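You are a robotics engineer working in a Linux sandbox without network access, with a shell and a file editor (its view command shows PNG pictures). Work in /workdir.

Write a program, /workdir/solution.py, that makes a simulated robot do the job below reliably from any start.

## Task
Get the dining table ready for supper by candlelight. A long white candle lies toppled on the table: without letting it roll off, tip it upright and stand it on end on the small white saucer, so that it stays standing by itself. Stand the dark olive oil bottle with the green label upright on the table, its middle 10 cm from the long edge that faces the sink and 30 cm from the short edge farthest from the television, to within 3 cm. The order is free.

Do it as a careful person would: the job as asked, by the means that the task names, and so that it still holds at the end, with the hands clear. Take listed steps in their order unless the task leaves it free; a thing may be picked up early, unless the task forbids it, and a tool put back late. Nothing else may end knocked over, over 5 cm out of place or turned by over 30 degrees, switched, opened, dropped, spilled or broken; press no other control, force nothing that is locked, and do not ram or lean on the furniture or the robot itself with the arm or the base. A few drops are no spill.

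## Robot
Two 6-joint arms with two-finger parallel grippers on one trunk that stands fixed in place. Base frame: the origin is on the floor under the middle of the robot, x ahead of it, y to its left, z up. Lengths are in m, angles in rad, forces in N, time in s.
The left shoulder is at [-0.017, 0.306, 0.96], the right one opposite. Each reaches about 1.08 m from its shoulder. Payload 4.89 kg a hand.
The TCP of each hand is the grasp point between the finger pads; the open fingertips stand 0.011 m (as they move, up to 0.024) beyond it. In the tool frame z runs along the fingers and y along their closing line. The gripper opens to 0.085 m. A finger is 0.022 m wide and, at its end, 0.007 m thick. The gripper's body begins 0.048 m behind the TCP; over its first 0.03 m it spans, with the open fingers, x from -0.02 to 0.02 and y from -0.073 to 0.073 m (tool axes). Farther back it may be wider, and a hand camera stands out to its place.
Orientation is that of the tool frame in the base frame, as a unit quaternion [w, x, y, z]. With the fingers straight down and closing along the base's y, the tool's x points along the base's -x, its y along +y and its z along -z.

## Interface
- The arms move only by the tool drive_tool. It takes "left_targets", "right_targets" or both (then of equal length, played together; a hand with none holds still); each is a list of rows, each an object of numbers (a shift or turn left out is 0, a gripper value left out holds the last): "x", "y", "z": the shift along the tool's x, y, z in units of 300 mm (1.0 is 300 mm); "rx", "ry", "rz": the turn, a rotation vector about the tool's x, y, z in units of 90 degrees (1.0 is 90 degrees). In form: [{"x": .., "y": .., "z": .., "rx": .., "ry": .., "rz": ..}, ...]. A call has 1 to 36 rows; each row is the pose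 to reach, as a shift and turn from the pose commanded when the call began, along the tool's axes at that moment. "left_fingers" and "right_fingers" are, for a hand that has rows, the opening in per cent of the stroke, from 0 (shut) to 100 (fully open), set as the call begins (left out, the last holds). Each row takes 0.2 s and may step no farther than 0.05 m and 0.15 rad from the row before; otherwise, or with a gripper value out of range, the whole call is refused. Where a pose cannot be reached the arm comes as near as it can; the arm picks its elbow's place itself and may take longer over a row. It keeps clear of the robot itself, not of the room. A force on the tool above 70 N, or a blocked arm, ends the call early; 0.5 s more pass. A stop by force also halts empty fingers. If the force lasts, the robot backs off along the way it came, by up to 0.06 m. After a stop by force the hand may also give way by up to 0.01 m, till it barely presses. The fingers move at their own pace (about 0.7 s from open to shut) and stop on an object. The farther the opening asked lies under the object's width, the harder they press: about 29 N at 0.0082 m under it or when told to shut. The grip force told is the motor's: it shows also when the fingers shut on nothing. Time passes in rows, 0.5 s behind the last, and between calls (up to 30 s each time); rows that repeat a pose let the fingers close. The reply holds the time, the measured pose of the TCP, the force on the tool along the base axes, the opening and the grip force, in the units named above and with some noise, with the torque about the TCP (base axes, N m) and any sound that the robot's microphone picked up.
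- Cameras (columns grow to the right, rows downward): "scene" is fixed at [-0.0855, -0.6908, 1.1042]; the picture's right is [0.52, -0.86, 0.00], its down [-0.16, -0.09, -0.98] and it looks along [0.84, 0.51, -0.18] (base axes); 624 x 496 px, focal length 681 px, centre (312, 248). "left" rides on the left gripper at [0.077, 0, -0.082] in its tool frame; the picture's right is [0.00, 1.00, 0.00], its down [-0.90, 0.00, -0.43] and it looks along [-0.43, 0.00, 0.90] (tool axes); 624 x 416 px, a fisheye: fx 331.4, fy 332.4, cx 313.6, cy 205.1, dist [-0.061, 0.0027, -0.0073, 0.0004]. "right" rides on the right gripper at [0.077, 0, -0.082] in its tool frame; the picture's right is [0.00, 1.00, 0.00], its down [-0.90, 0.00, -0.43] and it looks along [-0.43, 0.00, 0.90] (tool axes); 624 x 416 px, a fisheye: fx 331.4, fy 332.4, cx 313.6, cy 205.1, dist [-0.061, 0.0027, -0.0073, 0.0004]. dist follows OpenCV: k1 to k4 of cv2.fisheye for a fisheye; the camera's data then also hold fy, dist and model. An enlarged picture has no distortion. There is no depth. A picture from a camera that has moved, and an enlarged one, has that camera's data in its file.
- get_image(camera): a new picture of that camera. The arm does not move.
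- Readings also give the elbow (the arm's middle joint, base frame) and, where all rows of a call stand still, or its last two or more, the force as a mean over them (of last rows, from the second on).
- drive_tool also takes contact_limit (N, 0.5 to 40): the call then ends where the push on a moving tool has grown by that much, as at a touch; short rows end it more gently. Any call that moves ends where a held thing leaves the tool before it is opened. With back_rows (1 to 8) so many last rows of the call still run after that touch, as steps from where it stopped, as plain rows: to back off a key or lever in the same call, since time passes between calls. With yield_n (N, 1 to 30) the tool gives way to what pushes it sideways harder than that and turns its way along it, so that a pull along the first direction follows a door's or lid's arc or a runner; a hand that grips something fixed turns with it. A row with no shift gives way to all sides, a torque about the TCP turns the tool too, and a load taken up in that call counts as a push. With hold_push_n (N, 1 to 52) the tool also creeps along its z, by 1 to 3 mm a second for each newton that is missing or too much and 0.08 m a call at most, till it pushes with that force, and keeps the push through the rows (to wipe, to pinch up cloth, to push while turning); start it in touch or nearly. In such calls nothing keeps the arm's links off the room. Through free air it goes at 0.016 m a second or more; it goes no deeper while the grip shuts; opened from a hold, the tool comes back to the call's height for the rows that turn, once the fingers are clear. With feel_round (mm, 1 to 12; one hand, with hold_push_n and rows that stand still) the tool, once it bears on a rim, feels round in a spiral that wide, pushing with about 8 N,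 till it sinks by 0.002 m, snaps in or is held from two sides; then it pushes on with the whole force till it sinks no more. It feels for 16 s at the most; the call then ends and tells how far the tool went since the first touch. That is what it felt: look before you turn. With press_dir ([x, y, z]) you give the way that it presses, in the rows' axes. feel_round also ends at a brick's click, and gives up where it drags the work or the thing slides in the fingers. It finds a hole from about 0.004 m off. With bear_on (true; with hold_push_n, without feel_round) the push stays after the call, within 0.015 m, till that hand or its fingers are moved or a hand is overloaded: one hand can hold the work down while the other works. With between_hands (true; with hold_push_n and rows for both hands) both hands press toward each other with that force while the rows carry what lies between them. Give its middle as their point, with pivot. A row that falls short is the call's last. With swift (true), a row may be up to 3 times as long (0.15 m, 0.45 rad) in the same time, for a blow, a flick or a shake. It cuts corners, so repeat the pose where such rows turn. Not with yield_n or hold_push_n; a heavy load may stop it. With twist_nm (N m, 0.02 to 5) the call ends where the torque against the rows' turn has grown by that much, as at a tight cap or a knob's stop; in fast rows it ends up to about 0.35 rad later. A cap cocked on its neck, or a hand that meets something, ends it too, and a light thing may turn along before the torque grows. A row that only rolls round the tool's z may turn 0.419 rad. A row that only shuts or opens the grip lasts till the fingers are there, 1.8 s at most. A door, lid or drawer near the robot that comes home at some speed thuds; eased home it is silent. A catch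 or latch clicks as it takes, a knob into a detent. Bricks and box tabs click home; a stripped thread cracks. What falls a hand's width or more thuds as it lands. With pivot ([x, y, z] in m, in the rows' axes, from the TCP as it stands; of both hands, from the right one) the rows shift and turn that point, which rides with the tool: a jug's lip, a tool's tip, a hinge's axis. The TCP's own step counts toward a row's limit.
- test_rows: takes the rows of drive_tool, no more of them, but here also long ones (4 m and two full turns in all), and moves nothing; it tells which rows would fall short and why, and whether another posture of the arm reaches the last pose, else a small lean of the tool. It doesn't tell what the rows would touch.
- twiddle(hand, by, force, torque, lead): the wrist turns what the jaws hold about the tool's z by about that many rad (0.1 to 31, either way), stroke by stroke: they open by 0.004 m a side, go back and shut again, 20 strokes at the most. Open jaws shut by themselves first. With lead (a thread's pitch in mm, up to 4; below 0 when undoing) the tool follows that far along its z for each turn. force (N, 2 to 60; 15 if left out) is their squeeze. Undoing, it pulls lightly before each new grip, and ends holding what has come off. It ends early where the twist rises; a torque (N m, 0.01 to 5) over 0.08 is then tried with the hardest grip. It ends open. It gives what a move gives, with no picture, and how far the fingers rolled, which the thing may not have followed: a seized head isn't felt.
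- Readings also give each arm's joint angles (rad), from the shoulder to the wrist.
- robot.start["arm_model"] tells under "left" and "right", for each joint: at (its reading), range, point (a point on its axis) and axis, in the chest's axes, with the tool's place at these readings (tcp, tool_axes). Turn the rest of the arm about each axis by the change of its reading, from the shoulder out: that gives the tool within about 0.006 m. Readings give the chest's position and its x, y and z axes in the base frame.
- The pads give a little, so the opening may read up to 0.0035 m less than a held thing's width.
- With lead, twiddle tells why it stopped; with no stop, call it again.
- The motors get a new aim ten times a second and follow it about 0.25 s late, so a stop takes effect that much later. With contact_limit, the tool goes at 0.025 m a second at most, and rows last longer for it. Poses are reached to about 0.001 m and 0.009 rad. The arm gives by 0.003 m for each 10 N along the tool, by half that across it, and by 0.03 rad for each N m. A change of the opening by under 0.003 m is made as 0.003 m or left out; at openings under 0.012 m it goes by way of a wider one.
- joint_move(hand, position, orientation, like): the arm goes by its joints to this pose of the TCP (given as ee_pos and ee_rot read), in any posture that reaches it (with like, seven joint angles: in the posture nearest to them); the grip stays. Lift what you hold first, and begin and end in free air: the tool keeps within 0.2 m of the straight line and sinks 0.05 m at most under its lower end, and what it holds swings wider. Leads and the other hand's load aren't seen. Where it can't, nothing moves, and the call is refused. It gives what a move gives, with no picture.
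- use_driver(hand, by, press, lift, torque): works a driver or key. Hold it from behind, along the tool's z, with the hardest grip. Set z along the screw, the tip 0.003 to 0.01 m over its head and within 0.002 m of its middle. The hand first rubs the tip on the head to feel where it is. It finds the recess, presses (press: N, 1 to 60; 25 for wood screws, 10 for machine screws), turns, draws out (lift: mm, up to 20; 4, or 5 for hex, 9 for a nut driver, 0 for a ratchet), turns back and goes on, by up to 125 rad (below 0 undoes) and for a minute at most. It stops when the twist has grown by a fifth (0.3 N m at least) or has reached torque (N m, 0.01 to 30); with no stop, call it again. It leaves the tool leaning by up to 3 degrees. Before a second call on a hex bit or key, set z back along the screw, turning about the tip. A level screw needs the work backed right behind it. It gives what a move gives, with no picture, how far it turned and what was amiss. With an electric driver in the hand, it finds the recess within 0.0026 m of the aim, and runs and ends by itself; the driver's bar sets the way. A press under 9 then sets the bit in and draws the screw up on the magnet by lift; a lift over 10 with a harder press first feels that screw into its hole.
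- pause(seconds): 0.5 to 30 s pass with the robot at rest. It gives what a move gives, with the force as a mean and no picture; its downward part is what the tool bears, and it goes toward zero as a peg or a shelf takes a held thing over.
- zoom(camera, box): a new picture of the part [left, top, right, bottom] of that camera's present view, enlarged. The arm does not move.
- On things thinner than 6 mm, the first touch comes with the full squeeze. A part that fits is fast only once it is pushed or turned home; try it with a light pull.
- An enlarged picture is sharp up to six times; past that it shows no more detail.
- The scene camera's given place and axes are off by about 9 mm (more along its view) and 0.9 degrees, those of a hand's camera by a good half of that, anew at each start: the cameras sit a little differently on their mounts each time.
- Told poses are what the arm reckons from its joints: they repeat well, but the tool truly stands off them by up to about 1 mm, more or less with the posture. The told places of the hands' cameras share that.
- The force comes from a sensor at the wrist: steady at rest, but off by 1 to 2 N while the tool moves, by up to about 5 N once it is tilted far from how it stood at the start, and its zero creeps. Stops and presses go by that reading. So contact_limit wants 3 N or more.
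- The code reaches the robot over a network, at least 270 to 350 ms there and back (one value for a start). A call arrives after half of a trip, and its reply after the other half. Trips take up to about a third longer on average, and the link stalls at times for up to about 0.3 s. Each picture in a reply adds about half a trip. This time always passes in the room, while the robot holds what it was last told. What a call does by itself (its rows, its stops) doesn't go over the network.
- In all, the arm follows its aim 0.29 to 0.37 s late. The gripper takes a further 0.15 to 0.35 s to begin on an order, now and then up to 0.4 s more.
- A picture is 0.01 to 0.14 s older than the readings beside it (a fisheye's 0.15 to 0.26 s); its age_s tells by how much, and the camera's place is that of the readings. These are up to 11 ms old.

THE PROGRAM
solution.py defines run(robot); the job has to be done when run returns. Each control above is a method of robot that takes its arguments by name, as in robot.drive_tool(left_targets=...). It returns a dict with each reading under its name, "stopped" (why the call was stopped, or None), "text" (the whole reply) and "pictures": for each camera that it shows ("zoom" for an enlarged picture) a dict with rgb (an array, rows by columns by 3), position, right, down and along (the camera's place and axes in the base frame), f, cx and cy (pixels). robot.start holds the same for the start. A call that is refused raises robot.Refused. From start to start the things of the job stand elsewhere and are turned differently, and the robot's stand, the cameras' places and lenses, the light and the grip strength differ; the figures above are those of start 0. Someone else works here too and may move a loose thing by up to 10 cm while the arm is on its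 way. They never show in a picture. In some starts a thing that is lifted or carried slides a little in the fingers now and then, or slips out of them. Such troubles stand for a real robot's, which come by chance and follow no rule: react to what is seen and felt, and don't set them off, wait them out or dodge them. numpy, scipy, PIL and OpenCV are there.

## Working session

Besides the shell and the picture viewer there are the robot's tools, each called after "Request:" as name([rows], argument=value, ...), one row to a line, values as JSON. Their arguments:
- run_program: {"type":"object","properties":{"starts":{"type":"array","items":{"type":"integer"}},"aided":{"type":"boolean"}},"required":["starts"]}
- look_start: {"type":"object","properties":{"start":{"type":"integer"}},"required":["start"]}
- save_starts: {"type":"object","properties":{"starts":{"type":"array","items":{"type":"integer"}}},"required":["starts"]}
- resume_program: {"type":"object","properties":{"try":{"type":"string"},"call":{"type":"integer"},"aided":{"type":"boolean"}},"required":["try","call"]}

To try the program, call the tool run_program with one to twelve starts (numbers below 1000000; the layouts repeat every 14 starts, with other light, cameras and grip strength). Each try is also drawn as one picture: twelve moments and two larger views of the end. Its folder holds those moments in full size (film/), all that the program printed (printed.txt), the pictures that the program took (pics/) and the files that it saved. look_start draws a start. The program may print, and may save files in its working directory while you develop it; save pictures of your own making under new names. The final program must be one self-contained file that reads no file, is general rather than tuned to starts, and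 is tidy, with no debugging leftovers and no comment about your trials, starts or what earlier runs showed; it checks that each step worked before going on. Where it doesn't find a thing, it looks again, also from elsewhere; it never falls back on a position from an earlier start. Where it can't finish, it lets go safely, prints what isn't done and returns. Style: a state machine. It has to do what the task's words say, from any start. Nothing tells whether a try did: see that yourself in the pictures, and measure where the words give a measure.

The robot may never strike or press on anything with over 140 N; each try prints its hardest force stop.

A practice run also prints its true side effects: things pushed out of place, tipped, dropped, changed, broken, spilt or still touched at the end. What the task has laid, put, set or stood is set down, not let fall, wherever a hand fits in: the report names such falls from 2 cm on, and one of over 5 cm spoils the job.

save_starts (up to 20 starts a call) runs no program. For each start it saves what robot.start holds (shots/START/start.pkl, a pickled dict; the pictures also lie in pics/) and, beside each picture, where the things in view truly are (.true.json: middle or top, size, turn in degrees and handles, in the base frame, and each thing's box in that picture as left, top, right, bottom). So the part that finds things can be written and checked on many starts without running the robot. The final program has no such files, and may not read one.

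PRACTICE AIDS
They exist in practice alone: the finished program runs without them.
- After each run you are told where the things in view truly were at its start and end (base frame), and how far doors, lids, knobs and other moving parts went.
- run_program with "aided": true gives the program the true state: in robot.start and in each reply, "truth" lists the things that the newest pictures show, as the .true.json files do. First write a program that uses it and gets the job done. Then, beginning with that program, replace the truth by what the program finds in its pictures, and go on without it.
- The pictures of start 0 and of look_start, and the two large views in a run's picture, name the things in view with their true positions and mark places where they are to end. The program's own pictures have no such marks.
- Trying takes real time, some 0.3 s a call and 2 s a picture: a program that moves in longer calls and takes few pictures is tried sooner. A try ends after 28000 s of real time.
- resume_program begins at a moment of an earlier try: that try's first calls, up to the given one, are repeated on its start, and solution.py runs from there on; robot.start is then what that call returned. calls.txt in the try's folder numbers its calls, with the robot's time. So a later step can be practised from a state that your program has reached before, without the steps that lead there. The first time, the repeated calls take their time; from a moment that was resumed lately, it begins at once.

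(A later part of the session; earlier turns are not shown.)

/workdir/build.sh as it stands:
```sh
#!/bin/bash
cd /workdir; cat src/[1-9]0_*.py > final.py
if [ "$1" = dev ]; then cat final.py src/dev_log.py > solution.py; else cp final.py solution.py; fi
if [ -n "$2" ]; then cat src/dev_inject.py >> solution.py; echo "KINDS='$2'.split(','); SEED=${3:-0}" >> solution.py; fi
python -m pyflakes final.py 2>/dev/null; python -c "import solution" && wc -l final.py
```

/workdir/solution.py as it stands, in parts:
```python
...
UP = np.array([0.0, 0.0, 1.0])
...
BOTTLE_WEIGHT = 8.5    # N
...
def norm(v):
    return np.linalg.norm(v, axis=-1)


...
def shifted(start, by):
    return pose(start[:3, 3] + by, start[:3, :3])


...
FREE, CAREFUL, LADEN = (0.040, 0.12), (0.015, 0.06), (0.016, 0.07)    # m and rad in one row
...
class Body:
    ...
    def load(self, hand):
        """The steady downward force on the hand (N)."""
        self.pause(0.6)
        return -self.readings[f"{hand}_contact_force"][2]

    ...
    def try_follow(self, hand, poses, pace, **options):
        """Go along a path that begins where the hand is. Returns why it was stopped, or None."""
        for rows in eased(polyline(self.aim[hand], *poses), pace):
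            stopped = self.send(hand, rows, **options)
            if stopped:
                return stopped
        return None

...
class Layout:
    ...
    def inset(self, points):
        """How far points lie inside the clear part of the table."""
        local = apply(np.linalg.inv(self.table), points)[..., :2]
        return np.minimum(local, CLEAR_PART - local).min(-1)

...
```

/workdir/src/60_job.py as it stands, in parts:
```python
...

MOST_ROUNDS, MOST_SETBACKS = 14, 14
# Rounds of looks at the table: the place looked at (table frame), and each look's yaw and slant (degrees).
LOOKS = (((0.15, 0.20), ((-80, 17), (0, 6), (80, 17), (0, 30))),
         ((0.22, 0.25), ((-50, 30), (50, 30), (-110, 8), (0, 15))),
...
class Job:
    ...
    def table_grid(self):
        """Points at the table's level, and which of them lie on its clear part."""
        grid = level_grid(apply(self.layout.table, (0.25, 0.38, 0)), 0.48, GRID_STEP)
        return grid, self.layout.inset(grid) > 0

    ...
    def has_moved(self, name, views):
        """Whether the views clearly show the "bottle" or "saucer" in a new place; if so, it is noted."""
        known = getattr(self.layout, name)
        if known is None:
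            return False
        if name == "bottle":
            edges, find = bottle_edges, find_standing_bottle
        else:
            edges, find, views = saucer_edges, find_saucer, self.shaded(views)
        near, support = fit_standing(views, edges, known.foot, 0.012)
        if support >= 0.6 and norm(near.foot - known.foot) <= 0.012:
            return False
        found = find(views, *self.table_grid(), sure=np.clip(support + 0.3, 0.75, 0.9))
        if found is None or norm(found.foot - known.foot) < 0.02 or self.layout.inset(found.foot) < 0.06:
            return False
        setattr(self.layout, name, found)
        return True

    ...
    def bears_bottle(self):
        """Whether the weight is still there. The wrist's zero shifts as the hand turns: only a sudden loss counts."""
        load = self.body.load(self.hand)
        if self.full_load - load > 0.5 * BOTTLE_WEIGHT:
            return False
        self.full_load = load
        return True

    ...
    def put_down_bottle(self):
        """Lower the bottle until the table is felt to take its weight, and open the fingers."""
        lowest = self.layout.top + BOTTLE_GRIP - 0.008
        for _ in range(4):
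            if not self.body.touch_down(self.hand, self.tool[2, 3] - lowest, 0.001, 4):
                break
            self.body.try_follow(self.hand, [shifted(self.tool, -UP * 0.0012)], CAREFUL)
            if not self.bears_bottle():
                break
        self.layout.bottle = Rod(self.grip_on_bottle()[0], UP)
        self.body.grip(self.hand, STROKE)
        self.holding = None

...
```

View /workdir/runs/015_start115/film.png

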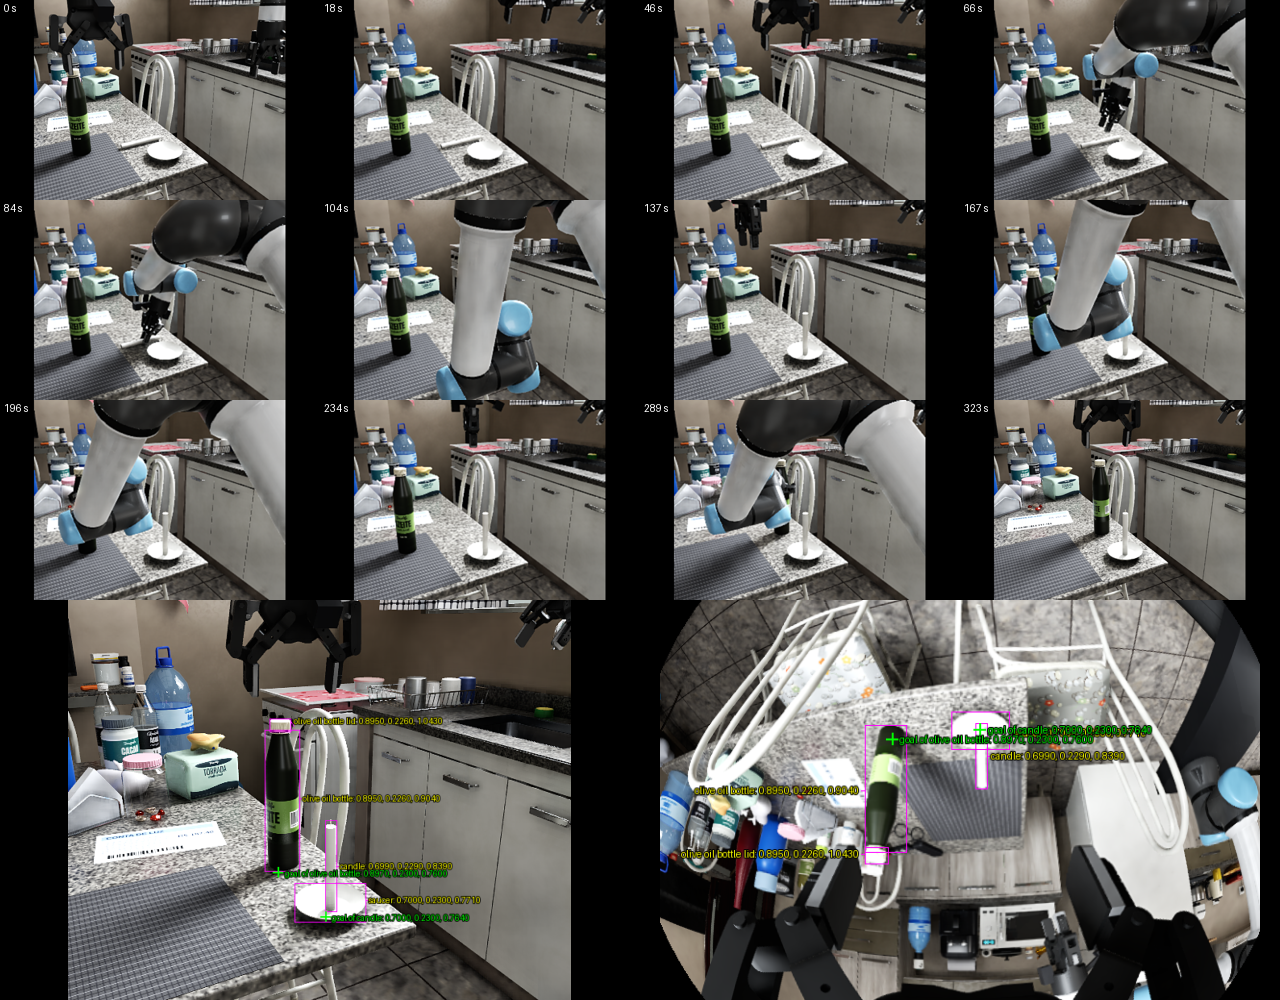

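```bash
cd /workdir && cp -r src src_bak2 && cp solution.py solution_v14.py && grep -n "def put_down_bottle" -A16 src_bak1/60_job.py && python - <<'EOF'
import re
p='src/60_job.py'; s=open(p).read()
old="""        found = find(views, *self.table_grid(), sure=np.clip(support + 0.3, 0.75, 0.9))
        if found is None or norm(found.foot - known.foot) < 0.02 or self.layout.inset(found.foot) < 0.06:
"""
new="""        grid, on_table = self.table_grid()
        found = find(views, grid, on_table & (norm(grid - known.foot) < NUDGE), sure=np.clip(support + 0.3, 0.75, 0.9))
        if found is None or norm(found.foot - known.foot) < 0.02 or self.layout.inset(found.foot) < 0.06:
"""
assert old in s; s=s.replace(old,new)
old="""MOST_ROUNDS, MOST_SETBACKS = 14, 14
"""
new="""MOST_ROUNDS, MOST_SETBACKS = 14, 14
NUDGE = 0.15    # how far round its last place a thing is sought that someone may have moved
"""
assert old in s; s=s.replace(old,new)
open(p,'w').write(s)
p='src/dev_log.py'; s=open(p).read()
old="            snd = ["
new="""            if 'bottle' in self.state or self.state == 'recover':
                if name in ('drive_tool', 'pause'):
                    h = self.job.hand; print(f"        {r['time']:.1f} {name} {k.get('contact_limit', '')} z {r[h + '_ee_pos'][2]:.4f} w {r[h + '_width']} F {r[h + '_contact_force']} M {r[h + '_moment']} full {self.job.full_load:.1f}", 'STOP' if r.get('stopped') else '')
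                elif 'olive oil bottle' in self.T: print('        truth', self.T['olive oil bottle']['centre'], self.T['olive oil bottle'].get('tilt'))
            snd = ["""
assert old in s; s=s.replace(old,new,1); open(p,'w').write(s)
EOF
./build.sh dev
```

```text
371:    def put_down_bottle(self):
372-        """Lower the bottle until the table is felt to take its weight, and open the fingers."""
373-        lowest = self.layout.top + BOTTLE_GRIP - 0.008
374-        for _ in range(4):
375-            before = self.body.load(self.hand)
376-            if not self.body.touch_down(self.hand, self.body.aim[self.hand][2, 3] - lowest, 0.001, 4):
377-                break
378-            self.body.try_follow(self.hand, [shifted(self.body.aim[self.hand], -UP * 0.0012)], CAREFUL)
379-            if before - self.body.load(self.hand) > 3:
380-                break
381-        self.layout.bottle = Rod(self.grip_on_bottle()[2], UP)
382-        self.body.grip(self.hand, STROKE)
383-        self.holding = None
384-
385-    def regrip_bottle(self):
386-        """The bottle has slid down onto the table: let go, and take it again at the right height."""
387-        print("the bottle has slid in the fingers")
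1555 final.py
```

Request:
run_program(starts=[112,115,120], aided=true)

```text
start 112: the program ran to its end; ended at 308 s after 145 calls; force stops 0; side effects: none; picture: runs/016_start112/film.png
truly, at the start (base frame, m): candle middle [0.728, -0.417, 0.769], turned -135.0 degrees; saucer top [0.622, -0.368, 0.764], turned -135.0 degrees; olive oil bottle middle [1.031, -0.165, 0.905], turned -114.0 degrees; dining table top [1.28, -0.516, 0.76], turned -135.0 degrees; saucer middle [0.622, -0.368, 0.771], turned -135.0 degrees
truly, at the end (base frame, m): candle middle [0.623, -0.368, 0.839], turned -36.0 degrees; saucer top [0.622, -0.368, 0.764], turned -135.0 degrees; olive oil bottle middle [0.755, -0.514, 0.904], turned -108.0 degrees; dining table top [1.28, -0.516, 0.76], turned -135.0 degrees; olive oil bottle lid middle [0.755, -0.514, 1.043], turned -108.0 degrees; saucer middle [0.622, -0.368, 0.771], turned -135.0 degrees
truly, parts that move: remote volume down button slides from 0 (shut) to 2 (open) mm: -0 at the start, -0 to -0 on the way, -0 at the end; remote volume up button slides from 0 (shut) to 2 (open) mm: -0 at the start, -0 to -0 on the way, -0 at the end

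start 115: the program ran to its end; ended at 240 s after 117 calls; force stops 0; side effects: none; picture: runs/016_start115/film.png
truly, at the start (base frame, m): candle middle [0.81, 0.27, 0.769], turned -90.0 degrees; saucer top [0.7, 0.23, 0.764], turned -90.0 degrees; olive oil bottle middle [0.852, 0.473, 0.905], turned -119.0 degrees; dining table top [1.27, 0.59, 0.76], turned -90.0 degrees; olive oil bottle lid middle [0.852, 0.473, 1.044], turned -119.0 degrees; saucer middle [0.7, 0.23, 0.771], turned -90.0 degrees
truly, at the end (base frame, m): candle middle [0.698, 0.229, 0.839], turned 118.0 degrees; saucer top [0.7, 0.23, 0.764], turned -90.0 degrees; olive oil bottle middle [0.896, 0.225, 0.904], turned -179.0 degrees; dining table top [1.27, 0.59, 0.76], turned -90.0 degrees; olive oil bottle lid middle [0.896, 0.225, 1.043], turned -179.0 degrees; saucer middle [0.7, 0.23, 0.771], turned -90.0 degrees

start 120: the program ran to its end; ended at 253 s after 129 calls; force stops 0; side effects: none; picture: runs/016_start120/film.png
truly, at the start (base frame, m): candle middle [0.81, 0.27, 0.769], turned -90.0 degrees; saucer top [0.7, 0.23, 0.764], turned -90.0 degrees; olive oil bottle middle [0.849, 0.489, 0.905], turned 31.0 degrees; olive oil bottle lid middle [0.849, 0.489, 1.044], turned 31.0 degrees
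truly, at the end (base frame, m): candle middle [0.7, 0.229, 0.839], turned 100.0 degrees; saucer top [0.7, 0.23, 0.764], turned -90.0 degrees; olive oil bottle middle [0.895, 0.228, 0.904], turned -22.0 degrees; dining table top [1.27, 0.59, 0.76], turned -90.0 degrees; olive oil bottle lid middle [0.895, 0.228, 1.043], turned -22.0 degrees; saucer middle [0.7, 0.23, 0.771], turned -90.0 degrees
```

```bash
cd /workdir && for s in 112 115 120; do echo "=== $s"; awk '/reach_bottle pics/{f=1} f' runs/016_start$s/out.txt | grep -v " fit " | cut -c1-170 | head -75; done
```

```text
=== 112
181 reach_bottle pics 34-40 b [-3 -2  1] t0 c [-1  0  0] t90 s [0 0 0] t0 w0.0853 F[0.8, 0.6, -0.1]
        truth [1.031, -0.165, 0.905] 0
        183.4 pause  z 0.9346 w 0.0853 F [1.0, 0.9, 0.1] M [-0.06, 0.12, 0.02] full 0.0 
        185.8 drive_tool  z 0.9346 w 0.0617 F [1.3, 0.6, 0.0] M [-0.02, 0.15, 0.06] full 8.4 
        187.2 pause  z 0.9346 w 0.0617 F [1.6, 1.1, 0.0] M [-0.06, 0.17, 0.04] full 8.4 
        189.3 drive_tool  z 0.9544 w 0.0617 F [0.1, 1.0, 2.0] M [-0.1, 0.19, -0.01] full 8.4 
        190.9 pause  z 0.9544 w 0.0617 F [-0.2, 0.3, 4.6] M [-0.21, 0.38, 0.04] full 8.4 
191 pick_bottle pics 40-41 b [ -3  -2 -17] t0 c [-1  0  0] t90 s [0 0 0] t0 w0.0617 F[-0.2, 0.3, 4.6]
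the bottle has slid in the fingers
        192.0 drive_tool 4 z 0.9544 w 0.0617 F [1.0, 0.0, -0.5] M [-0.05, 0.28, 0.13] full 8.4 STOP
        194.1 drive_tool  z 0.9544 w 0.0617 F [0.5, 0.5, 2.2] M [-0.11, 0.36, 0.06] full 8.4 
        195.5 pause  z 0.9546 w 0.0617 F [2.5, 1.7, -1.0] M [0.17, -0.1, 0.05] full 8.4 
        198.3 drive_tool  z 0.9546 w 0.0853 F [1.4, 1.3, -0.7] M [-0.02, 0.1, 0.02] full 8.4 
        199.7 pause  z 0.9547 w 0.0853 F [1.6, 1.3, -0.7] M [-0.01, 0.11, 0.03] full 8.4 
        202.1 drive_tool  z 0.9368 w 0.0853 F [1.1, 1.3, 0.8] M [-0.1, 0.16, 0.02] full 8.4 
202 regrip_bottle pics 41-41 b [-4 -3  1] t0 c [-1  0  0] t90 s [0 0 0] t0 w0.0853 F[1.1, 1.3, 0.8]
        truth [1.03, -0.166, 0.905] 0
        204.2 pause  z 0.9366 w 0.0853 F [1.0, 0.9, 0.9] M [-0.09, 0.18, 0.05] full 8.4 
        206.7 drive_tool  z 0.9365 w 0.0617 F [1.4, 1.1, 0.3] M [-0.09, 0.18, 0.04] full 7.6 
        208.1 pause  z 0.9366 w 0.0617 F [1.2, 1.1, -0.1] M [-0.06, 0.12, 0.03] full 7.6 
        210.3 drive_tool  z 0.9541 w 0.0617 F [1.8, 0.9, -8.7] M [0.02, 0.12, 0.07] full 7.6 
        211.8 pause  z 0.9541 w 0.0617 F [1.5, 1.0, -8.8] M [0.02, 0.09, 0.04] full 7.6 
212 pick_bottle pics 41-42 b [-4 -3  1] t0 c [-1  0  0] t90 s [0 0 0] t0 w0.0617 F[1.5, 1.0, -8.8]
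        truth [1.031, -0.165, 0.922] 0
        218.3 drive_tool 5 z 0.9547 w 0.0617 F [1.8, 1.7, -8.3] M [-0.07, 0.17, 0.01] full 8.8 
        219.8 pause  z 0.9546 w 0.0617 F [1.7, 1.5, -8.3] M [-0.06, 0.17, 0.02] full 8.8 
        truth [0.957, -0.26, 0.923] 0
        222.7 drive_tool 5 z 0.9550 w 0.0611 F [1.3, 1.1, -7.9] M [-0.05, 0.13, 0.01] full 8.3 STOP
        224.2 pause  z 0.9548 w 0.0611 F [1.7, 1.2, -8.7] M [-0.01, 0.11, 0.06] full 8.3 
        truth [0.943, -0.278, 0.92] 1
        230.3 drive_tool 5 z 0.9551 w 0.0611 F [1.8, 1.2, -8.1] M [-0.04, 0.17, 0.04] full 8.7 
        231.8 pause  z 0.9548 w 0.0611 F [1.7, 1.3, -8.4] M [-0.04, 0.14, 0.03] full 8.7 
        truth [0.874, -0.364, 0.92] 1
        238.4 drive_tool 5 z 0.9549 w 0.0611 F [1.8, 1.5, -8.2] M [-0.07, 0.17, 0.03] full 8.4 
        239.9 pause  z 0.9550 w 0.0611 F [1.8, 1.6, -8.0] M [-0.09, 0.19, 0.03] full 8.4 
        truth [0.801, -0.457, 0.92] 1
        244.6 drive_tool 5 z 0.9542 w 0.0611 F [1.5, 1.4, -7.9] M [-0.09, 0.17, 0.01] full 8.0 
        246.1 pause  z 0.9543 w 0.0611 F [1.7, 1.5, -8.1] M [-0.07, 0.16, 0.01] full 8.0 
246 carry_bottle pics 42-47 b [-5 -3 -1] t1 c [-1  0  0] t90 s [0 0 0] t0 w0.0611 F[1.7, 1.5, -8.1]
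        250.9 drive_tool 4 z 0.9389 w 0.0611 F [1.5, 1.3, -6.3] M [-0.06, 0.16, 0.06] full 8.1 STOP
        252.9 drive_tool  z 0.9389 w 0.0611 F [1.5, 1.8, -4.5] M [0.0, 0.11, 0.07] full 8.1 
        254.4 pause  z 0.9389 w 0.0611 F [1.6, 1.7, -4.0] M [0.01, 0.12, 0.06] full 8.1 
        256.1 drive_tool 4 z 0.9389 w 0.0611 F [2.0, 1.4, -5.8] M [-0.07, -0.03, 0.02] full 4.0 STOP
        258.0 drive_tool  z 0.9389 w 0.0611 F [1.3, 2.0, -1.8] M [0.01, 0.12, 0.04] full 4.0 
        259.5 pause  z 0.9389 w 0.0611 F [1.4, 2.3, -0.3] M [-0.01, 0.09, 0.05] full 4.0 
        261.4 drive_tool 4 z 0.9389 w 0.0611 F [1.8, 1.4, -5.3] M [-0.08, 0.04, 0.03] full 0.3 STOP
        263.4 drive_tool  z 0.9389 w 0.0611 F [1.0, 1.8, -1.5] M [-0.05, 0.14, 0.05] full 0.3 
        264.8 pause  z 0.9389 w 0.0611 F [1.2, 2.0, -0.1] M [-0.06, 0.14, 0.03] full 0.3 
        266.5 drive_tool 4 z 0.9389 w 0.0611 F [1.9, 1.6, -4.9] M [0.03, -0.04, 0.07] full 0.1 STOP
        268.6 drive_tool  z 0.9389 w 0.0611 F [1.2, 1.6, -4.5] M [0.01, 0.02, 0.03] full 0.1 
        270.0 pause  z 0.9389 w 0.0611 F [1.6, 1.9, -4.1] M [-0.02, 0.08, 0.03] full 0.1 
        272.4 drive_tool  z 0.9380 w 0.0853 F [1.2, 1.1, 0.5] M [-0.07, 0.18, 0.02] full 4.1 
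        273.9 pause  z 0.9380 w 0.0853 F [1.0, 1.1, 0.2] M [-0.06, 0.13, 0.01] full 4.1 
        277.3 drive_tool  z 0.9773 w 0.0853 F [1.9, 1.2, -0.3] M [-0.06, 0.19, 0.03] full 4.1 
277 set_bottle pics 47-47 b [-5 -2  0] t0 c [-1  0  0] t90 s [0 0 0] t0 w0.0853 F[1.9, 1.2, -0.3]
304 inspect pics 47-54 b [0 1 0] t0 c [-1  0  0] t90 s [0 0 0] t0 w0.0853 F[0.0, -0.3, 0.2]
304 decide pics 54-54 b [0 1 0] t0 c [-1  0  0] t90 s [0 0 0] t0 w0.0853 F[0.0, -0.3, 0.2]
Done: standing the candle on the saucer
Done: standing the bottle in its place
saucer in table frame [0.1012 0.1036 0.011 ] yaw -44.85 top 0.76
=== 115
170 reach_bottle pics 34-40 b [-2  0  2] t0 c [0 1 1] t90 s [0 2 1] t0 w0.085 F[0.1, 0.2, 0.0]
        truth [0.852, 0.473, 0.905] 0
        171.8 pause  z 0.9359 w 0.085 F [0.2, 0.3, -0.3] M [-0.12, -0.07, -0.11] full 0.0 
        174.6 drive_tool  z 0.9359 w 0.0612 F [0.5, -0.1, 0.4] M [-0.09, 0.01, -0.04] full 8.8 
        175.9 pause  z 0.9359 w 0.0612 F [0.7, 0.3, 0.2] M [-0.13, 0.02, -0.09] full 8.8 
        178.1 drive_tool  z 0.9530 w 0.0612 F [0.4, 0.8, -8.3] M [-0.16, -0.03, -0.17] full 8.8 
        179.5 pause  z 0.9530 w 0.0612 F [0.5, 0.8, -8.4] M [-0.15, -0.03, -0.18] full 8.8 
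180 pick_bottle pics 40-41 b [-1 -1  1] t0 c [0 1 1] t90 s [0 2 1] t0 w0.0612 F[0.5, 0.8, -8.4]
        truth [0.853, 0.473, 0.922] 0
        185.6 drive_tool 5 z 0.9538 w 0.0612 F [0.6, 1.1, -7.2] M [-0.19, 0.13, -0.21] full 8.4 
        187.0 pause  z 0.9537 w 0.0612 F [0.6, 1.0, -7.3] M [-0.17, 0.12, -0.19] full 8.4 
        truth [0.872, 0.362, 0.923] 0
        193.0 drive_tool 5 z 0.9536 w 0.0612 F [-0.5, 1.3, -6.2] M [-0.08, 0.19, -0.15] full 7.3 
        194.4 pause  z 0.9532 w 0.0612 F [-0.7, 1.4, -6.4] M [-0.08, 0.15, -0.13] full 7.3 
        truth [0.892, 0.252, 0.922] 0
        197.2 drive_tool 5 z 0.9527 w 0.0612 F [-0.8, 1.2, -6.4] M [-0.04, 0.15, -0.09] full 6.4 
        198.6 pause  z 0.9529 w 0.0612 F [-0.7, 1.3, -6.6] M [-0.06, 0.13, -0.12] full 6.4 
199 carry_bottle pics 41-44 b [-1  1  2] t0 c [0 1 1] t90 s [0 2 1] t0 w0.0612 F[-0.7, 1.3, -6.6]
        203.8 drive_tool 4 z 0.9352 w 0.0612 F [-0.5, 1.0, -5.1] M [-0.01, 0.26, -0.08] full 6.6 STOP
        205.7 drive_tool  z 0.9352 w 0.0612 F [0.5, 0.1, -0.4] M [-0.03, 0.19, -0.03] full 6.6 
        207.2 pause  z 0.9352 w 0.0612 F [0.9, -0.4, 1.8] M [-0.03, 0.13, 0.01] full 6.6 
        210.8 drive_tool  z 0.9352 w 0.085 F [-0.7, 0.7, 1.7] M [0.0, 0.16, -0.02] full 6.6 
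        212.2 pause  z 0.9352 w 0.085 F [-0.9, 0.8, 1.7] M [-0.01, 0.14, -0.01] full 6.6 
        215.5 drive_tool  z 0.9755 w 0.085 F [-0.3, 1.2, 2.1] M [-0.01, 0.22, -0.13] full 6.6 
216 set_bottle pics 44-44 b [-1  2  1] t0 c [0 1 1] t90 s [0 2 1] t0 w0.085 F[-0.3, 1.2, 2.1]
237 inspect pics 44-51 b [-1  2  1] t0 c [0 1 1] t90 s [1 2 1] t0 w0.085 F[0.4, -0.5, -0.1]
237 decide pics 51-51 b [-1  2  1] t0 c [0 1 1] t90 s [1 2 1] t0 w0.085 F[0.4, -0.5, -0.1]
Done: standing the candle on the saucer
Done: standing the bottle in its place
saucer in table frame [0.1024 0.1065 0.012 ] yaw -0.08 top 0.759
=== 120
163 reach_bottle pics 34-40 b [-1 -2  3] t0 c [ 1 -2  2] t90 s [ 1 -1  2] t0 w0.0853 F[0.8, 0.1, -2.5]
        truth [0.849, 0.489, 0.905] 0
        164.9 pause  z 0.9364 w 0.0853 F [0.8, -0.2, -2.6] M [0.09, -0.29, 0.04] full 0.0 
        167.0 drive_tool  z 0.9363 w 0.0612 F [0.8, -0.1, 0.6] M [0.07, -0.22, -0.02] full 11.1 
        168.3 pause  z 0.9363 w 0.0612 F [1.1, 0.2, 0.4] M [0.06, -0.22, -0.03] full 11.1 
        170.4 drive_tool  z 0.9538 w 0.0612 F [1.4, -0.1, -10.3] M [0.07, -0.23, 0.05] full 11.1 
        171.8 pause  z 0.9537 w 0.0612 F [1.4, -0.3, -10.2] M [0.08, -0.2, 0.06] full 11.1 
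172 pick_bottle pics 40-41 b [-1 -1  1] t0 c [ 1 -2  2] t90 s [ 1 -1  2] t0 w0.0612 F[1.4, -0.3, -10.2]
        truth [0.849, 0.49, 0.922] 0
        175.0 drive_tool 5 z 0.9547 w 0.062 F [1.5, -0.8, -1.5] M [0.05, -0.16, 0.11] full 10.2 STOP
        176.4 pause  z 0.9537 w 0.0608 F [1.7, -0.8, -2.0] M [0.08, -0.21, 0.08] full 10.2 
176 carry_bottle pics 41-42 b [ -2  -1 -16] t0 c [ 1 -2  2] t90 s [ 1 -1  2] t0 w0.0608 F[1.7, -0.8, -2.0]
the bottle has slid in the fingers
        178.0 drive_tool 4 z 0.9537 w 0.0608 F [1.6, -0.3, 1.2] M [0.06, -0.05, 0.05] full 10.2 STOP
        179.9 drive_tool  z 0.9537 w 0.0608 F [3.7, 0.0, -0.3] M [0.04, -0.47, 0.02] full 10.2 
        181.3 pause  z 0.9537 w 0.0608 F [4.2, -0.4, 1.0] M [0.07, -0.48, 0.08] full 10.2 
        183.8 drive_tool  z 0.9538 w 0.0853 F [1.5, -0.5, -2.3] M [0.04, -0.23, 0.06] full 10.2 
        185.1 pause  z 0.9537 w 0.0853 F [1.5, -0.6, -2.3] M [0.06, -0.22, 0.08] full 10.2 
        187.3 drive_tool  z 0.9339 w 0.0853 F [1.5, -0.6, -1.4] M [0.01, -0.13, 0.09] full 10.2 
187 regrip_bottle pics 42-42 b [-3 -1  3] t0 c [ 1 -2  2] t90 s [ 1 -1  2] t0 w0.0853 F[1.5, -0.6, -1.4]
        truth [0.854, 0.451, 0.905] 0
        189.3 pause  z 0.9341 w 0.0853 F [1.8, -0.6, -1.3] M [0.01, -0.09, 0.1] full 10.2 
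        192.3 drive_tool  z 0.9340 w 0.0608 F [1.4, -0.5, -1.5] M [-0.01, -0.09, 0.06] full 9.8 
        193.6 pause  z 0.9340 w 0.0608 F [1.4, -0.7, -1.6] M [0.01, -0.08, 0.1] full 9.8 
        196.6 drive_tool  z 0.9521 w 0.0608 F [1.2, 0.0, -10.6] M [0.05, -0.29, 0.0] full 9.8 
        198.0 pause  z 0.9524 w 0.0608 F [1.3, -0.2, -10.4] M [0.05, -0.26, 0.02] full 9.8 
198 pick_bottle pics 42-43 b [-2 -1  3] t0 c [ 1 -2  2] t90 s [ 1 -1  2] t0 w0.0608 F[1.3, -0.2, -10.4]
        truth [0.854, 0.451, 0.923] 0
        204.3 drive_tool 5 z 0.9520 w 0.0596 F [1.3, -1.6, -9.2] M [0.02, -0.12, 0.12] full 10.4 
        205.7 pause  z 0.9519 w 0.0596 F [1.3, -1.7, -9.3] M [0.02, -0.14, 0.13] full 10.4 
        truth [0.876, 0.329, 0.922] 0
        211.3 drive_tool 5 z 0.9518 w 0.0596 F [1.0, -3.0, -8.3] M [0.12, -0.01, 0.19] full 9.3 
        212.7 pause  z 0.9518 w 0.0596 F [1.1, -3.1, -8.3] M [0.14, 0.0, 0.19] full 9.3 
213 carry_bottle pics 43-45 b [-2  1  3] t0 c [ 1 -2  2] t90 s [ 1 -1  2] t0 w0.0596 F[1.1, -3.1, -8.3]
        217.9 drive_tool 4 z 0.9341 w 0.0596 F [1.4, -4.0, -7.5] M [0.17, -0.07, 0.28] full 8.3 STOP
        219.8 drive_tool  z 0.9344 w 0.0596 F [1.5, -2.9, -2.5] M [0.18, 0.0, 0.23] full 8.3 
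        221.2 pause  z 0.9344 w 0.0596 F [1.9, -2.6, -0.7] M [0.16, -0.04, 0.22] full 8.3 
        224.1 drive_tool  z 0.9344 w 0.0853 F [1.3, -3.4, -0.9] M [0.09, -0.05, 0.2] full 8.3 
        225.4 pause  z 0.9345 w 0.0853 F [1.5, -3.2, -0.9] M [0.09, -0.06, 0.17] full 8.3 
        228.7 drive_tool  z 0.9751 w 0.0853 F [1.6, -3.7, -1.0] M [0.13, -0.06, 0.22] full 8.3 
229 set_bottle pics 45-45 b [-1  1  2] t0 c [ 1 -2  2] t90 s [ 1 -1  2] t0 w0.0853 F[1.6, -3.7, -1.0]
250 inspect pics 45-52 b [ 0 -1  2] t0 c [ 1 -2  2] t90 s [ 1 -1  2] t0 w0.0853 F[0.4, -0.3, -0.2]
250 decide pics 52-52 b [ 0 -1  2] t0 c [ 1 -2  2] t90 s [ 1 -1  2] t0 w0.0853 F[0.4, -0.3, -0.2]
Done: standing the candle on the saucer
Done: standing the bottle in its place
saucer in table frame [0.1025 0.104  0.0128] yaw 0.13 top 0.7582
```

```bash
cd /workdir && python - <<'EOF'
p='src/60_job.py'; s=open(p).read()
old="""            self.body.try_follow(self.hand, [shifted(self.tool, -UP * 0.0012)], CAREFUL)
            if not self.bears_bottle():
                break
"""
new="""            self.body.try_follow(self.hand, [shifted(self.tool, -UP * 0.0012)], CAREFUL)
            if self.full_load - self.body.load(self.hand) > 0.35 * BOTTLE_WEIGHT:
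                break
"""
assert old in s; s=s.replace(old,new); open(p,'w').write(s)
EOF
./build.sh && diff solution_v14.py solution.py; awk 'length>120' solution.py | wc -l; md5sum solution.py
```

```text
1555 final.py
1108a1109
> NUDGE = 0.15    # how far round its last place a thing is sought that someone may have moved
1219c1220,1221
<         found = find(views, *self.table_grid(), sure=np.clip(support + 0.3, 0.75, 0.9))
---
>         grid, on_table = self.table_grid()
>         found = find(views, grid, on_table & (norm(grid - known.foot) < NUDGE), sure=np.clip(support + 0.3, 0.75, 0.9))
1513c1515
<             if not self.bears_bottle():
---
>             if self.full_load - self.body.load(self.hand) > 0.35 * BOTTLE_WEIGHT:
0
ba2bd192f289112ef9d3b2d0781504db  solution.py
```

Request:
run_program(starts=[210,211,212,213,214,215,216,217,218,219,220,221])

```text
start 210: the program ran to its end; ended at 406 s after 174 calls; force stops 0; side effects: none; picture: runs/017_start210/film.png
truly, at the start (base frame, m): candle middle [0.728, -0.417, 0.769], turned -135.0 degrees; saucer top [0.622, -0.368, 0.764], turned -135.0 degrees; olive oil bottle middle [1.031, -0.165, 0.905], turned -114.0 degrees; saucer middle [0.622, -0.368, 0.771], turned -135.0 degrees
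truly, at the end (base frame, m): candle middle [0.623, -0.368, 0.839], turned -46.0 degrees; saucer top [0.622, -0.368, 0.764], turned -135.0 degrees; olive oil bottle middle [0.755, -0.512, 0.904], turned -113.0 degrees; dining table top [1.28, -0.516, 0.76], turned -135.0 degrees; olive oil bottle lid middle [0.755, -0.512, 1.043], turned -113.0 degrees; saucer middle [0.622, -0.368, 0.771], turned -135.0 degrees; woven place mat middle [0.958, -0.152, 0.761], its own corners [[1.022, 0.159, 0.761], [0.647, -0.216, 0.761], [0.895, -0.463, 0.761], [1.269, -0.088, 0.761]], 100% lying open
truly, parts that move: remote volume down button slides from 0 (shut) to 2 (open) mm: -0 at the start, -0 to -0 on the way, -0 at the end; remote volume up button slides from 0 (shut) to 2 (open) mm: -0 at the start, -0 to -0 on the way, -0 at the end
NOT done: standing the candle on the saucer
Done: standing the bottle in its place

start 211: the program ran to its end; ended at 285 s after 147 calls; force stops 0; side effects: none; picture: runs/017_start211/film.png
truly, at the start (base frame, m): candle middle [0.81, 0.22, 0.769], turned -90.0 degrees; saucer top [0.7, 0.18, 0.764], turned -90.0 degrees; olive oil bottle middle [0.782, 0.412, 0.905], turned 66.0 degrees
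truly, at the end (base frame, m): candle middle [0.701, 0.181, 0.839], turned 0.0 degrees; saucer top [0.7, 0.18, 0.764], turned -90.0 degrees; olive oil bottle middle [0.895, 0.179, 0.904], turned 14.0 degrees; dining table top [1.27, 0.54, 0.76], turned -90.0 degrees; olive oil bottle lid middle [0.895, 0.179, 1.043], turned 14.0 degrees; saucer middle [0.7, 0.18, 0.771], turned -90.0 degrees
the bottle has slid in the fingers
the bottle has slid in the fingers
Done: standing the candle on the saucer
Done: standing the bottle in its place

start 212: the program ran to its end; ended at 245 s after 118 calls; force stops 0; side effects: none; picture: runs/017_start212/film.png
truly, at the start (base frame, m): candle middle [0.728, -0.346, 0.769], turned -135.0 degrees; saucer top [0.622, -0.297, 0.764], turned -135.0 degrees; olive oil bottle middle [0.92, -0.136, 0.905], turned 81.0 degrees; dining table top [1.28, -0.445, 0.76], turned -135.0 degrees; saucer middle [0.622, -0.297, 0.771], turned -135.0 degrees; olive oil bottle lid middle [0.92, -0.136, 1.044], turned 81.0 degrees
truly, at the end (base frame, m): candle middle [0.622, -0.297, 0.839], turned -90.0 degrees; saucer top [0.622, -0.297, 0.764], turned -135.0 degrees; olive oil bottle middle [0.758, -0.442, 0.904], turned 81.0 degrees; dining table top [1.28, -0.445, 0.76], turned -135.0 degrees; olive oil bottle lid middle [0.758, -0.442, 1.043], turned 81.0 degrees; saucer middle [0.622, -0.297, 0.771], turned -135.0 degrees
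Done: standing the candle on the saucer
Done: standing the bottle in its place

start 213: the program ran to its end; ended at 239 s after 117 calls; force stops 0; side effects: none; picture: runs/017_start213/film.png
truly, at the start (base frame, m): candle middle [0.81, 0.27, 0.769], turned -90.0 degrees; saucer top [0.7, 0.23, 0.764], turned -90.0 degrees; olive oil bottle middle [0.852, 0.473, 0.905], turned -119.0 degrees; dining table top [1.27, 0.59, 0.76], turned -90.0 degrees; olive oil bottle lid middle [0.852, 0.473, 1.044], turned -119.0 degrees; woven place mat middle [0.785, 0.62, 0.761], its own corners [[0.61, 0.885, 0.761], [0.61, 0.355, 0.761], [0.96, 0.355, 0.761], [0.96, 0.885, 0.761]], 100% lying open; saucer middle [0.7, 0.23, 0.771], turned -90.0 degrees
truly, at the end (base frame, m): candle middle [0.699, 0.228, 0.839], turned -63.0 degrees; saucer top [0.7, 0.23, 0.764], turned -90.0 degrees; olive oil bottle middle [0.896, 0.226, 0.904], turned -178.0 degrees; dining table top [1.27, 0.59, 0.76], turned -90.0 degrees; olive oil bottle lid middle [0.896, 0.226, 1.043], turned -178.0 degrees; saucer middle [0.7, 0.23, 0.771], turned -90.0 degrees
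Done: standing the candle on the saucer
Done: standing the bottle in its place

start 214: the program ran to its end; ended at 251 s after 117 calls; force stops 0; side effects: none; picture: runs/017_start214/film.png
truly, at the start (base frame, m): candle middle [0.81, 0.22, 0.769], turned -90.0 degrees; saucer top [0.7, 0.18, 0.764], turned -90.0 degrees; olive oil bottle middle [0.776, 0.506, 0.905], turned -51.0 degrees; olive oil bottle lid middle [0.776, 0.506, 1.044], turned -51.0 degrees; saucer middle [0.7, 0.18, 0.771], turned -90.0 degrees
truly, at the end (base frame, m): candle middle [0.701, 0.181, 0.839], turned 136.0 degrees; saucer top [0.7, 0.18, 0.764], turned -90.0 degrees; olive oil bottle middle [0.896, 0.178, 0.904], turned -134.0 degrees; dining table top [1.27, 0.54, 0.76], turned -90.0 degrees; olive oil bottle lid middle [0.896, 0.178, 1.043], turned -134.0 degrees; saucer middle [0.7, 0.18, 0.771], turned -90.0 degrees
Done: standing the candle on the saucer
Done: standing the bottle in its place

start 215: the program ran to its end; ended at 230 s after 114 calls; force stops 0; side effects: none; picture: runs/017_start215/film.png
truly, at the start (base frame, m): candle middle [0.81, 0.32, 0.769], turned -90.0 degrees; saucer top [0.7, 0.28, 0.764], turned -90.0 degrees; olive oil bottle middle [0.854, 0.458, 0.905], turned -148.0 degrees; dining table top [1.27, 0.64, 0.76], turned -90.0 degrees; olive oil bottle lid middle [0.854, 0.461, 1.045], turned -148.0 degrees; saucer middle [0.7, 0.28, 0.771], turned -90.0 degrees
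truly, at the end (base frame, m): candle middle [0.7, 0.279, 0.839], turned -112.0 degrees; saucer top [0.7, 0.28, 0.764], turned -90.0 degrees; olive oil bottle middle [0.895, 0.277, 0.904], turned -176.0 degrees; dining table top [1.27, 0.64, 0.76], turned -90.0 degrees; olive oil bottle lid middle [0.895, 0.277, 1.043], turned -176.0 degrees; saucer middle [0.7, 0.28, 0.771], turned -90.0 degrees
Done: standing the candle on the saucer
Done: standing the bottle in its place

start 216: the program ran to its end; ended at 258 s after 118 calls; force stops 0; side effects: none; picture: runs/017_start216/film.png
truly, at the start (base frame, m): candle middle [0.764, -0.311, 0.769], turned -135.0 degrees; saucer top [0.658, -0.262, 0.764], turned -135.0 degrees; olive oil bottle middle [0.965, -0.159, 0.905], turned -38.0 degrees; dining table top [1.315, -0.41, 0.76], turned -135.0 degrees; saucer middle [0.658, -0.262, 0.771], turned -135.0 degrees; olive oil bottle lid middle [0.965, -0.159, 1.044], turned -38.0 degrees
truly, at the end (base frame, m): candle middle [0.657, -0.261, 0.839], turned 157.0 degrees; saucer top [0.658, -0.261, 0.764], turned -135.0 degrees; olive oil bottle middle [0.795, -0.405, 0.904], turned -39.0 degrees; dining table top [1.315, -0.41, 0.76], turned -135.0 degrees; olive oil bottle lid middle [0.795, -0.405, 1.043], turned -39.0 degrees; saucer middle [0.658, -0.261, 0.771], turned -135.0 degrees
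Done: standing the candle on the saucer
Done: standing the bottle in its place

start 217: the program ran to its end; ended at 253 s after 118 calls; force stops 0; side effects: none; picture: runs/017_start217/film.png
truly, at the start (base frame, m): candle middle [0.728, -0.346, 0.769], turned -135.0 degrees; saucer top [0.622, -0.297, 0.764], turned -135.0 degrees; olive oil bottle middle [0.924, -0.21, 0.905], turned 178.0 degrees; dining table top [1.28, -0.445, 0.76], turned -135.0 degrees; saucer middle [0.622, -0.297, 0.771], turned -135.0 degrees; olive oil bottle lid middle [0.924, -0.21, 1.044], turned 178.0 degrees
truly, at the end (base frame, m): candle middle [0.622, -0.297, 0.839], turned -131.0 degrees; saucer top [0.622, -0.297, 0.764], turned -135.0 degrees; olive oil bottle middle [0.758, -0.443, 0.904], turned 179.0 degrees; dining table top [1.28, -0.445, 0.76], turned -135.0 degrees; olive oil bottle lid middle [0.758, -0.443, 1.043], turned 179.0 degrees; saucer middle [0.622, -0.297, 0.771], turned -135.0 degrees
Done: standing the candle on the saucer
Done: standing the bottle in its place

start 218: the program ran to its end; ended at 246 s after 117 calls; force stops 0; side effects: none; picture: runs/017_start218/film.png
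truly, at the start (base frame, m): candle middle [0.81, 0.27, 0.769], turned -90.0 degrees; saucer top [0.7, 0.23, 0.764], turned -90.0 degrees; olive oil bottle middle [0.849, 0.489, 0.905], turned 31.0 degrees; saucer middle [0.7, 0.23, 0.771], turned -90.0 degrees
truly, at the end (base frame, m): candle middle [0.7, 0.229, 0.839], turned -112.0 degrees; saucer top [0.7, 0.23, 0.764], turned -90.0 degrees; olive oil bottle middle [0.896, 0.225, 0.904], turned -29.0 degrees; dining table top [1.27, 0.59, 0.76], turned -90.0 degrees; olive oil bottle lid middle [0.896, 0.225, 1.043], turned -29.0 degrees; saucer middle [0.7, 0.23, 0.771], turned -90.0 degrees
Done: standing the candle on the saucer
Done: standing the bottle in its place

start 219: the program ran to its end; ended at 243 s after 115 calls; force stops 0; side effects: none; picture: runs/017_start219/film.png
truly, at the start (base frame, m): candle middle [0.728, -0.346, 0.769], turned -135.0 degrees; saucer top [0.622, -0.297, 0.764], turned -135.0 degrees; olive oil bottle middle [0.881, -0.278, 0.905], turned -12.0 degrees; dining table top [1.28, -0.445, 0.76], turned -135.0 degrees; olive oil bottle lid middle [0.882, -0.277, 1.045], turned -12.0 degrees; saucer middle [0.622, -0.297, 0.771], turned -135.0 degrees
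truly, at the end (base frame, m): candle middle [0.621, -0.298, 0.839], turned 75.0 degrees; saucer top [0.622, -0.297, 0.764], turned -135.0 degrees; olive oil bottle middle [0.758, -0.442, 0.904], turned -21.0 degrees; dining table top [1.28, -0.445, 0.76], turned -135.0 degrees; olive oil bottle lid middle [0.758, -0.442, 1.043], turned -21.0 degrees; saucer middle [0.622, -0.297, 0.771], turned -135.0 degrees
Done: standing the candle on the saucer
Done: standing the bottle in its place

start 220: the program ran to its end; ended at 231 s after 114 calls; force stops 0; side effects: none; picture: runs/017_start220/film.png
truly, at the start (base frame, m): candle middle [0.81, 0.22, 0.769], turned -90.0 degrees; saucer top [0.7, 0.18, 0.764], turned -90.0 degrees; olive oil bottle middle [0.839, 0.378, 0.905], turned 31.0 degrees; dining table top [1.27, 0.54, 0.76], turned -90.0 degrees; olive oil bottle lid middle [0.839, 0.379, 1.045], turned 31.0 degrees
truly, at the end (base frame, m): candle middle [0.702, 0.179, 0.839], turned 168.0 degrees; saucer top [0.7, 0.18, 0.764], turned -90.0 degrees; olive oil bottle middle [0.898, 0.176, 0.904], turned -11.0 degrees; dining table top [1.27, 0.54, 0.76], turned -90.0 degrees; olive oil bottle lid middle [0.898, 0.176, 1.043], turned -11.0 degrees; saucer middle [0.7, 0.18, 0.771], turned -90.0 degrees
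Done: standing the candle on the saucer
Done: standing the bottle in its place

start 221: the program ran to its end; ended at 245 s after 117 calls; force stops 0; side effects: none; picture: runs/017_start221/film.png
truly, at the start (base frame, m): candle middle [0.81, 0.27, 0.769], turned -90.0 degrees; saucer top [0.7, 0.23, 0.764], turned -90.0 degrees; olive oil bottle middle [0.795, 0.52, 0.905], turned 119.0 degrees; olive oil bottle lid middle [0.795, 0.52, 1.044], turned 119.0 degrees
truly, at the end (base frame, m): candle middle [0.701, 0.229, 0.839], turned -59.0 degrees; saucer top [0.7, 0.23, 0.764], turned -90.0 degrees; olive oil bottle middle [0.895, 0.228, 0.904], turned 49.0 degrees; dining table top [1.27, 0.59, 0.76], turned -90.0 degrees; olive oil bottle lid middle [0.895, 0.228, 1.043], turned 49.0 degrees; saucer middle [0.7, 0.23, 0.771], turned -90.0 degrees
Done: standing the candle on the saucer
Done: standing the bottle in its place
```

```bash
cd /workdir && ls runs/017_start210/pics/*.png | tr '\n' ' ' | sed 's#runs/017_start210/pics/##g; s#.png##g'; echo; python - <<'EOF'
import glob,os
from PIL import Image, ImageDraw
fs=sorted(glob.glob('runs/017_start210/pics/*.png'))[-21:]
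s=Image.new('RGB',(416*4,278*6))
for i,f in enumerate(fs):
    im=Image.open(f).convert('RGB'); im.thumbnail((416,278)); ImageDraw.Draw(im).text((3,3),os.path.basename(f),fill=(255,0,0)); s.paste(im,(416*(i%4),278*(i//4)))
s.save('pics/t.png')
EOF
```

```text
000_left 000_right 000_scene 005_left 008_right 010_left 013_right 016_right 018_left 021_left 026_right 029_right 032_right 035_right 036_left 037_right 039_zoom 041_right 044_right 048_right 051_right 052_left 053_zoom 054_zoom 055_right 057_zoom 063_right 064_left 066_right 067_left 070_right 071_left 084_left 085_right 086_zoom 089_left 090_right 091_zoom 095_left 096_right 097_zoom 108_right 110_right 112_right 115_right 116_left 118_right 121_right 124_right 127_right 128_left 130_right 133_right 135_right 137_right 138_left 141_right 142_left 144_right 145_left 147_right 148_left 150_right 157_left 160_left 164_left 167_left 181_right 183_right 185_right 187_right 188_left 191_right 193_right 196_right 199_right 200_left 202_right 204_right 206_right 209_right 210_left 
```

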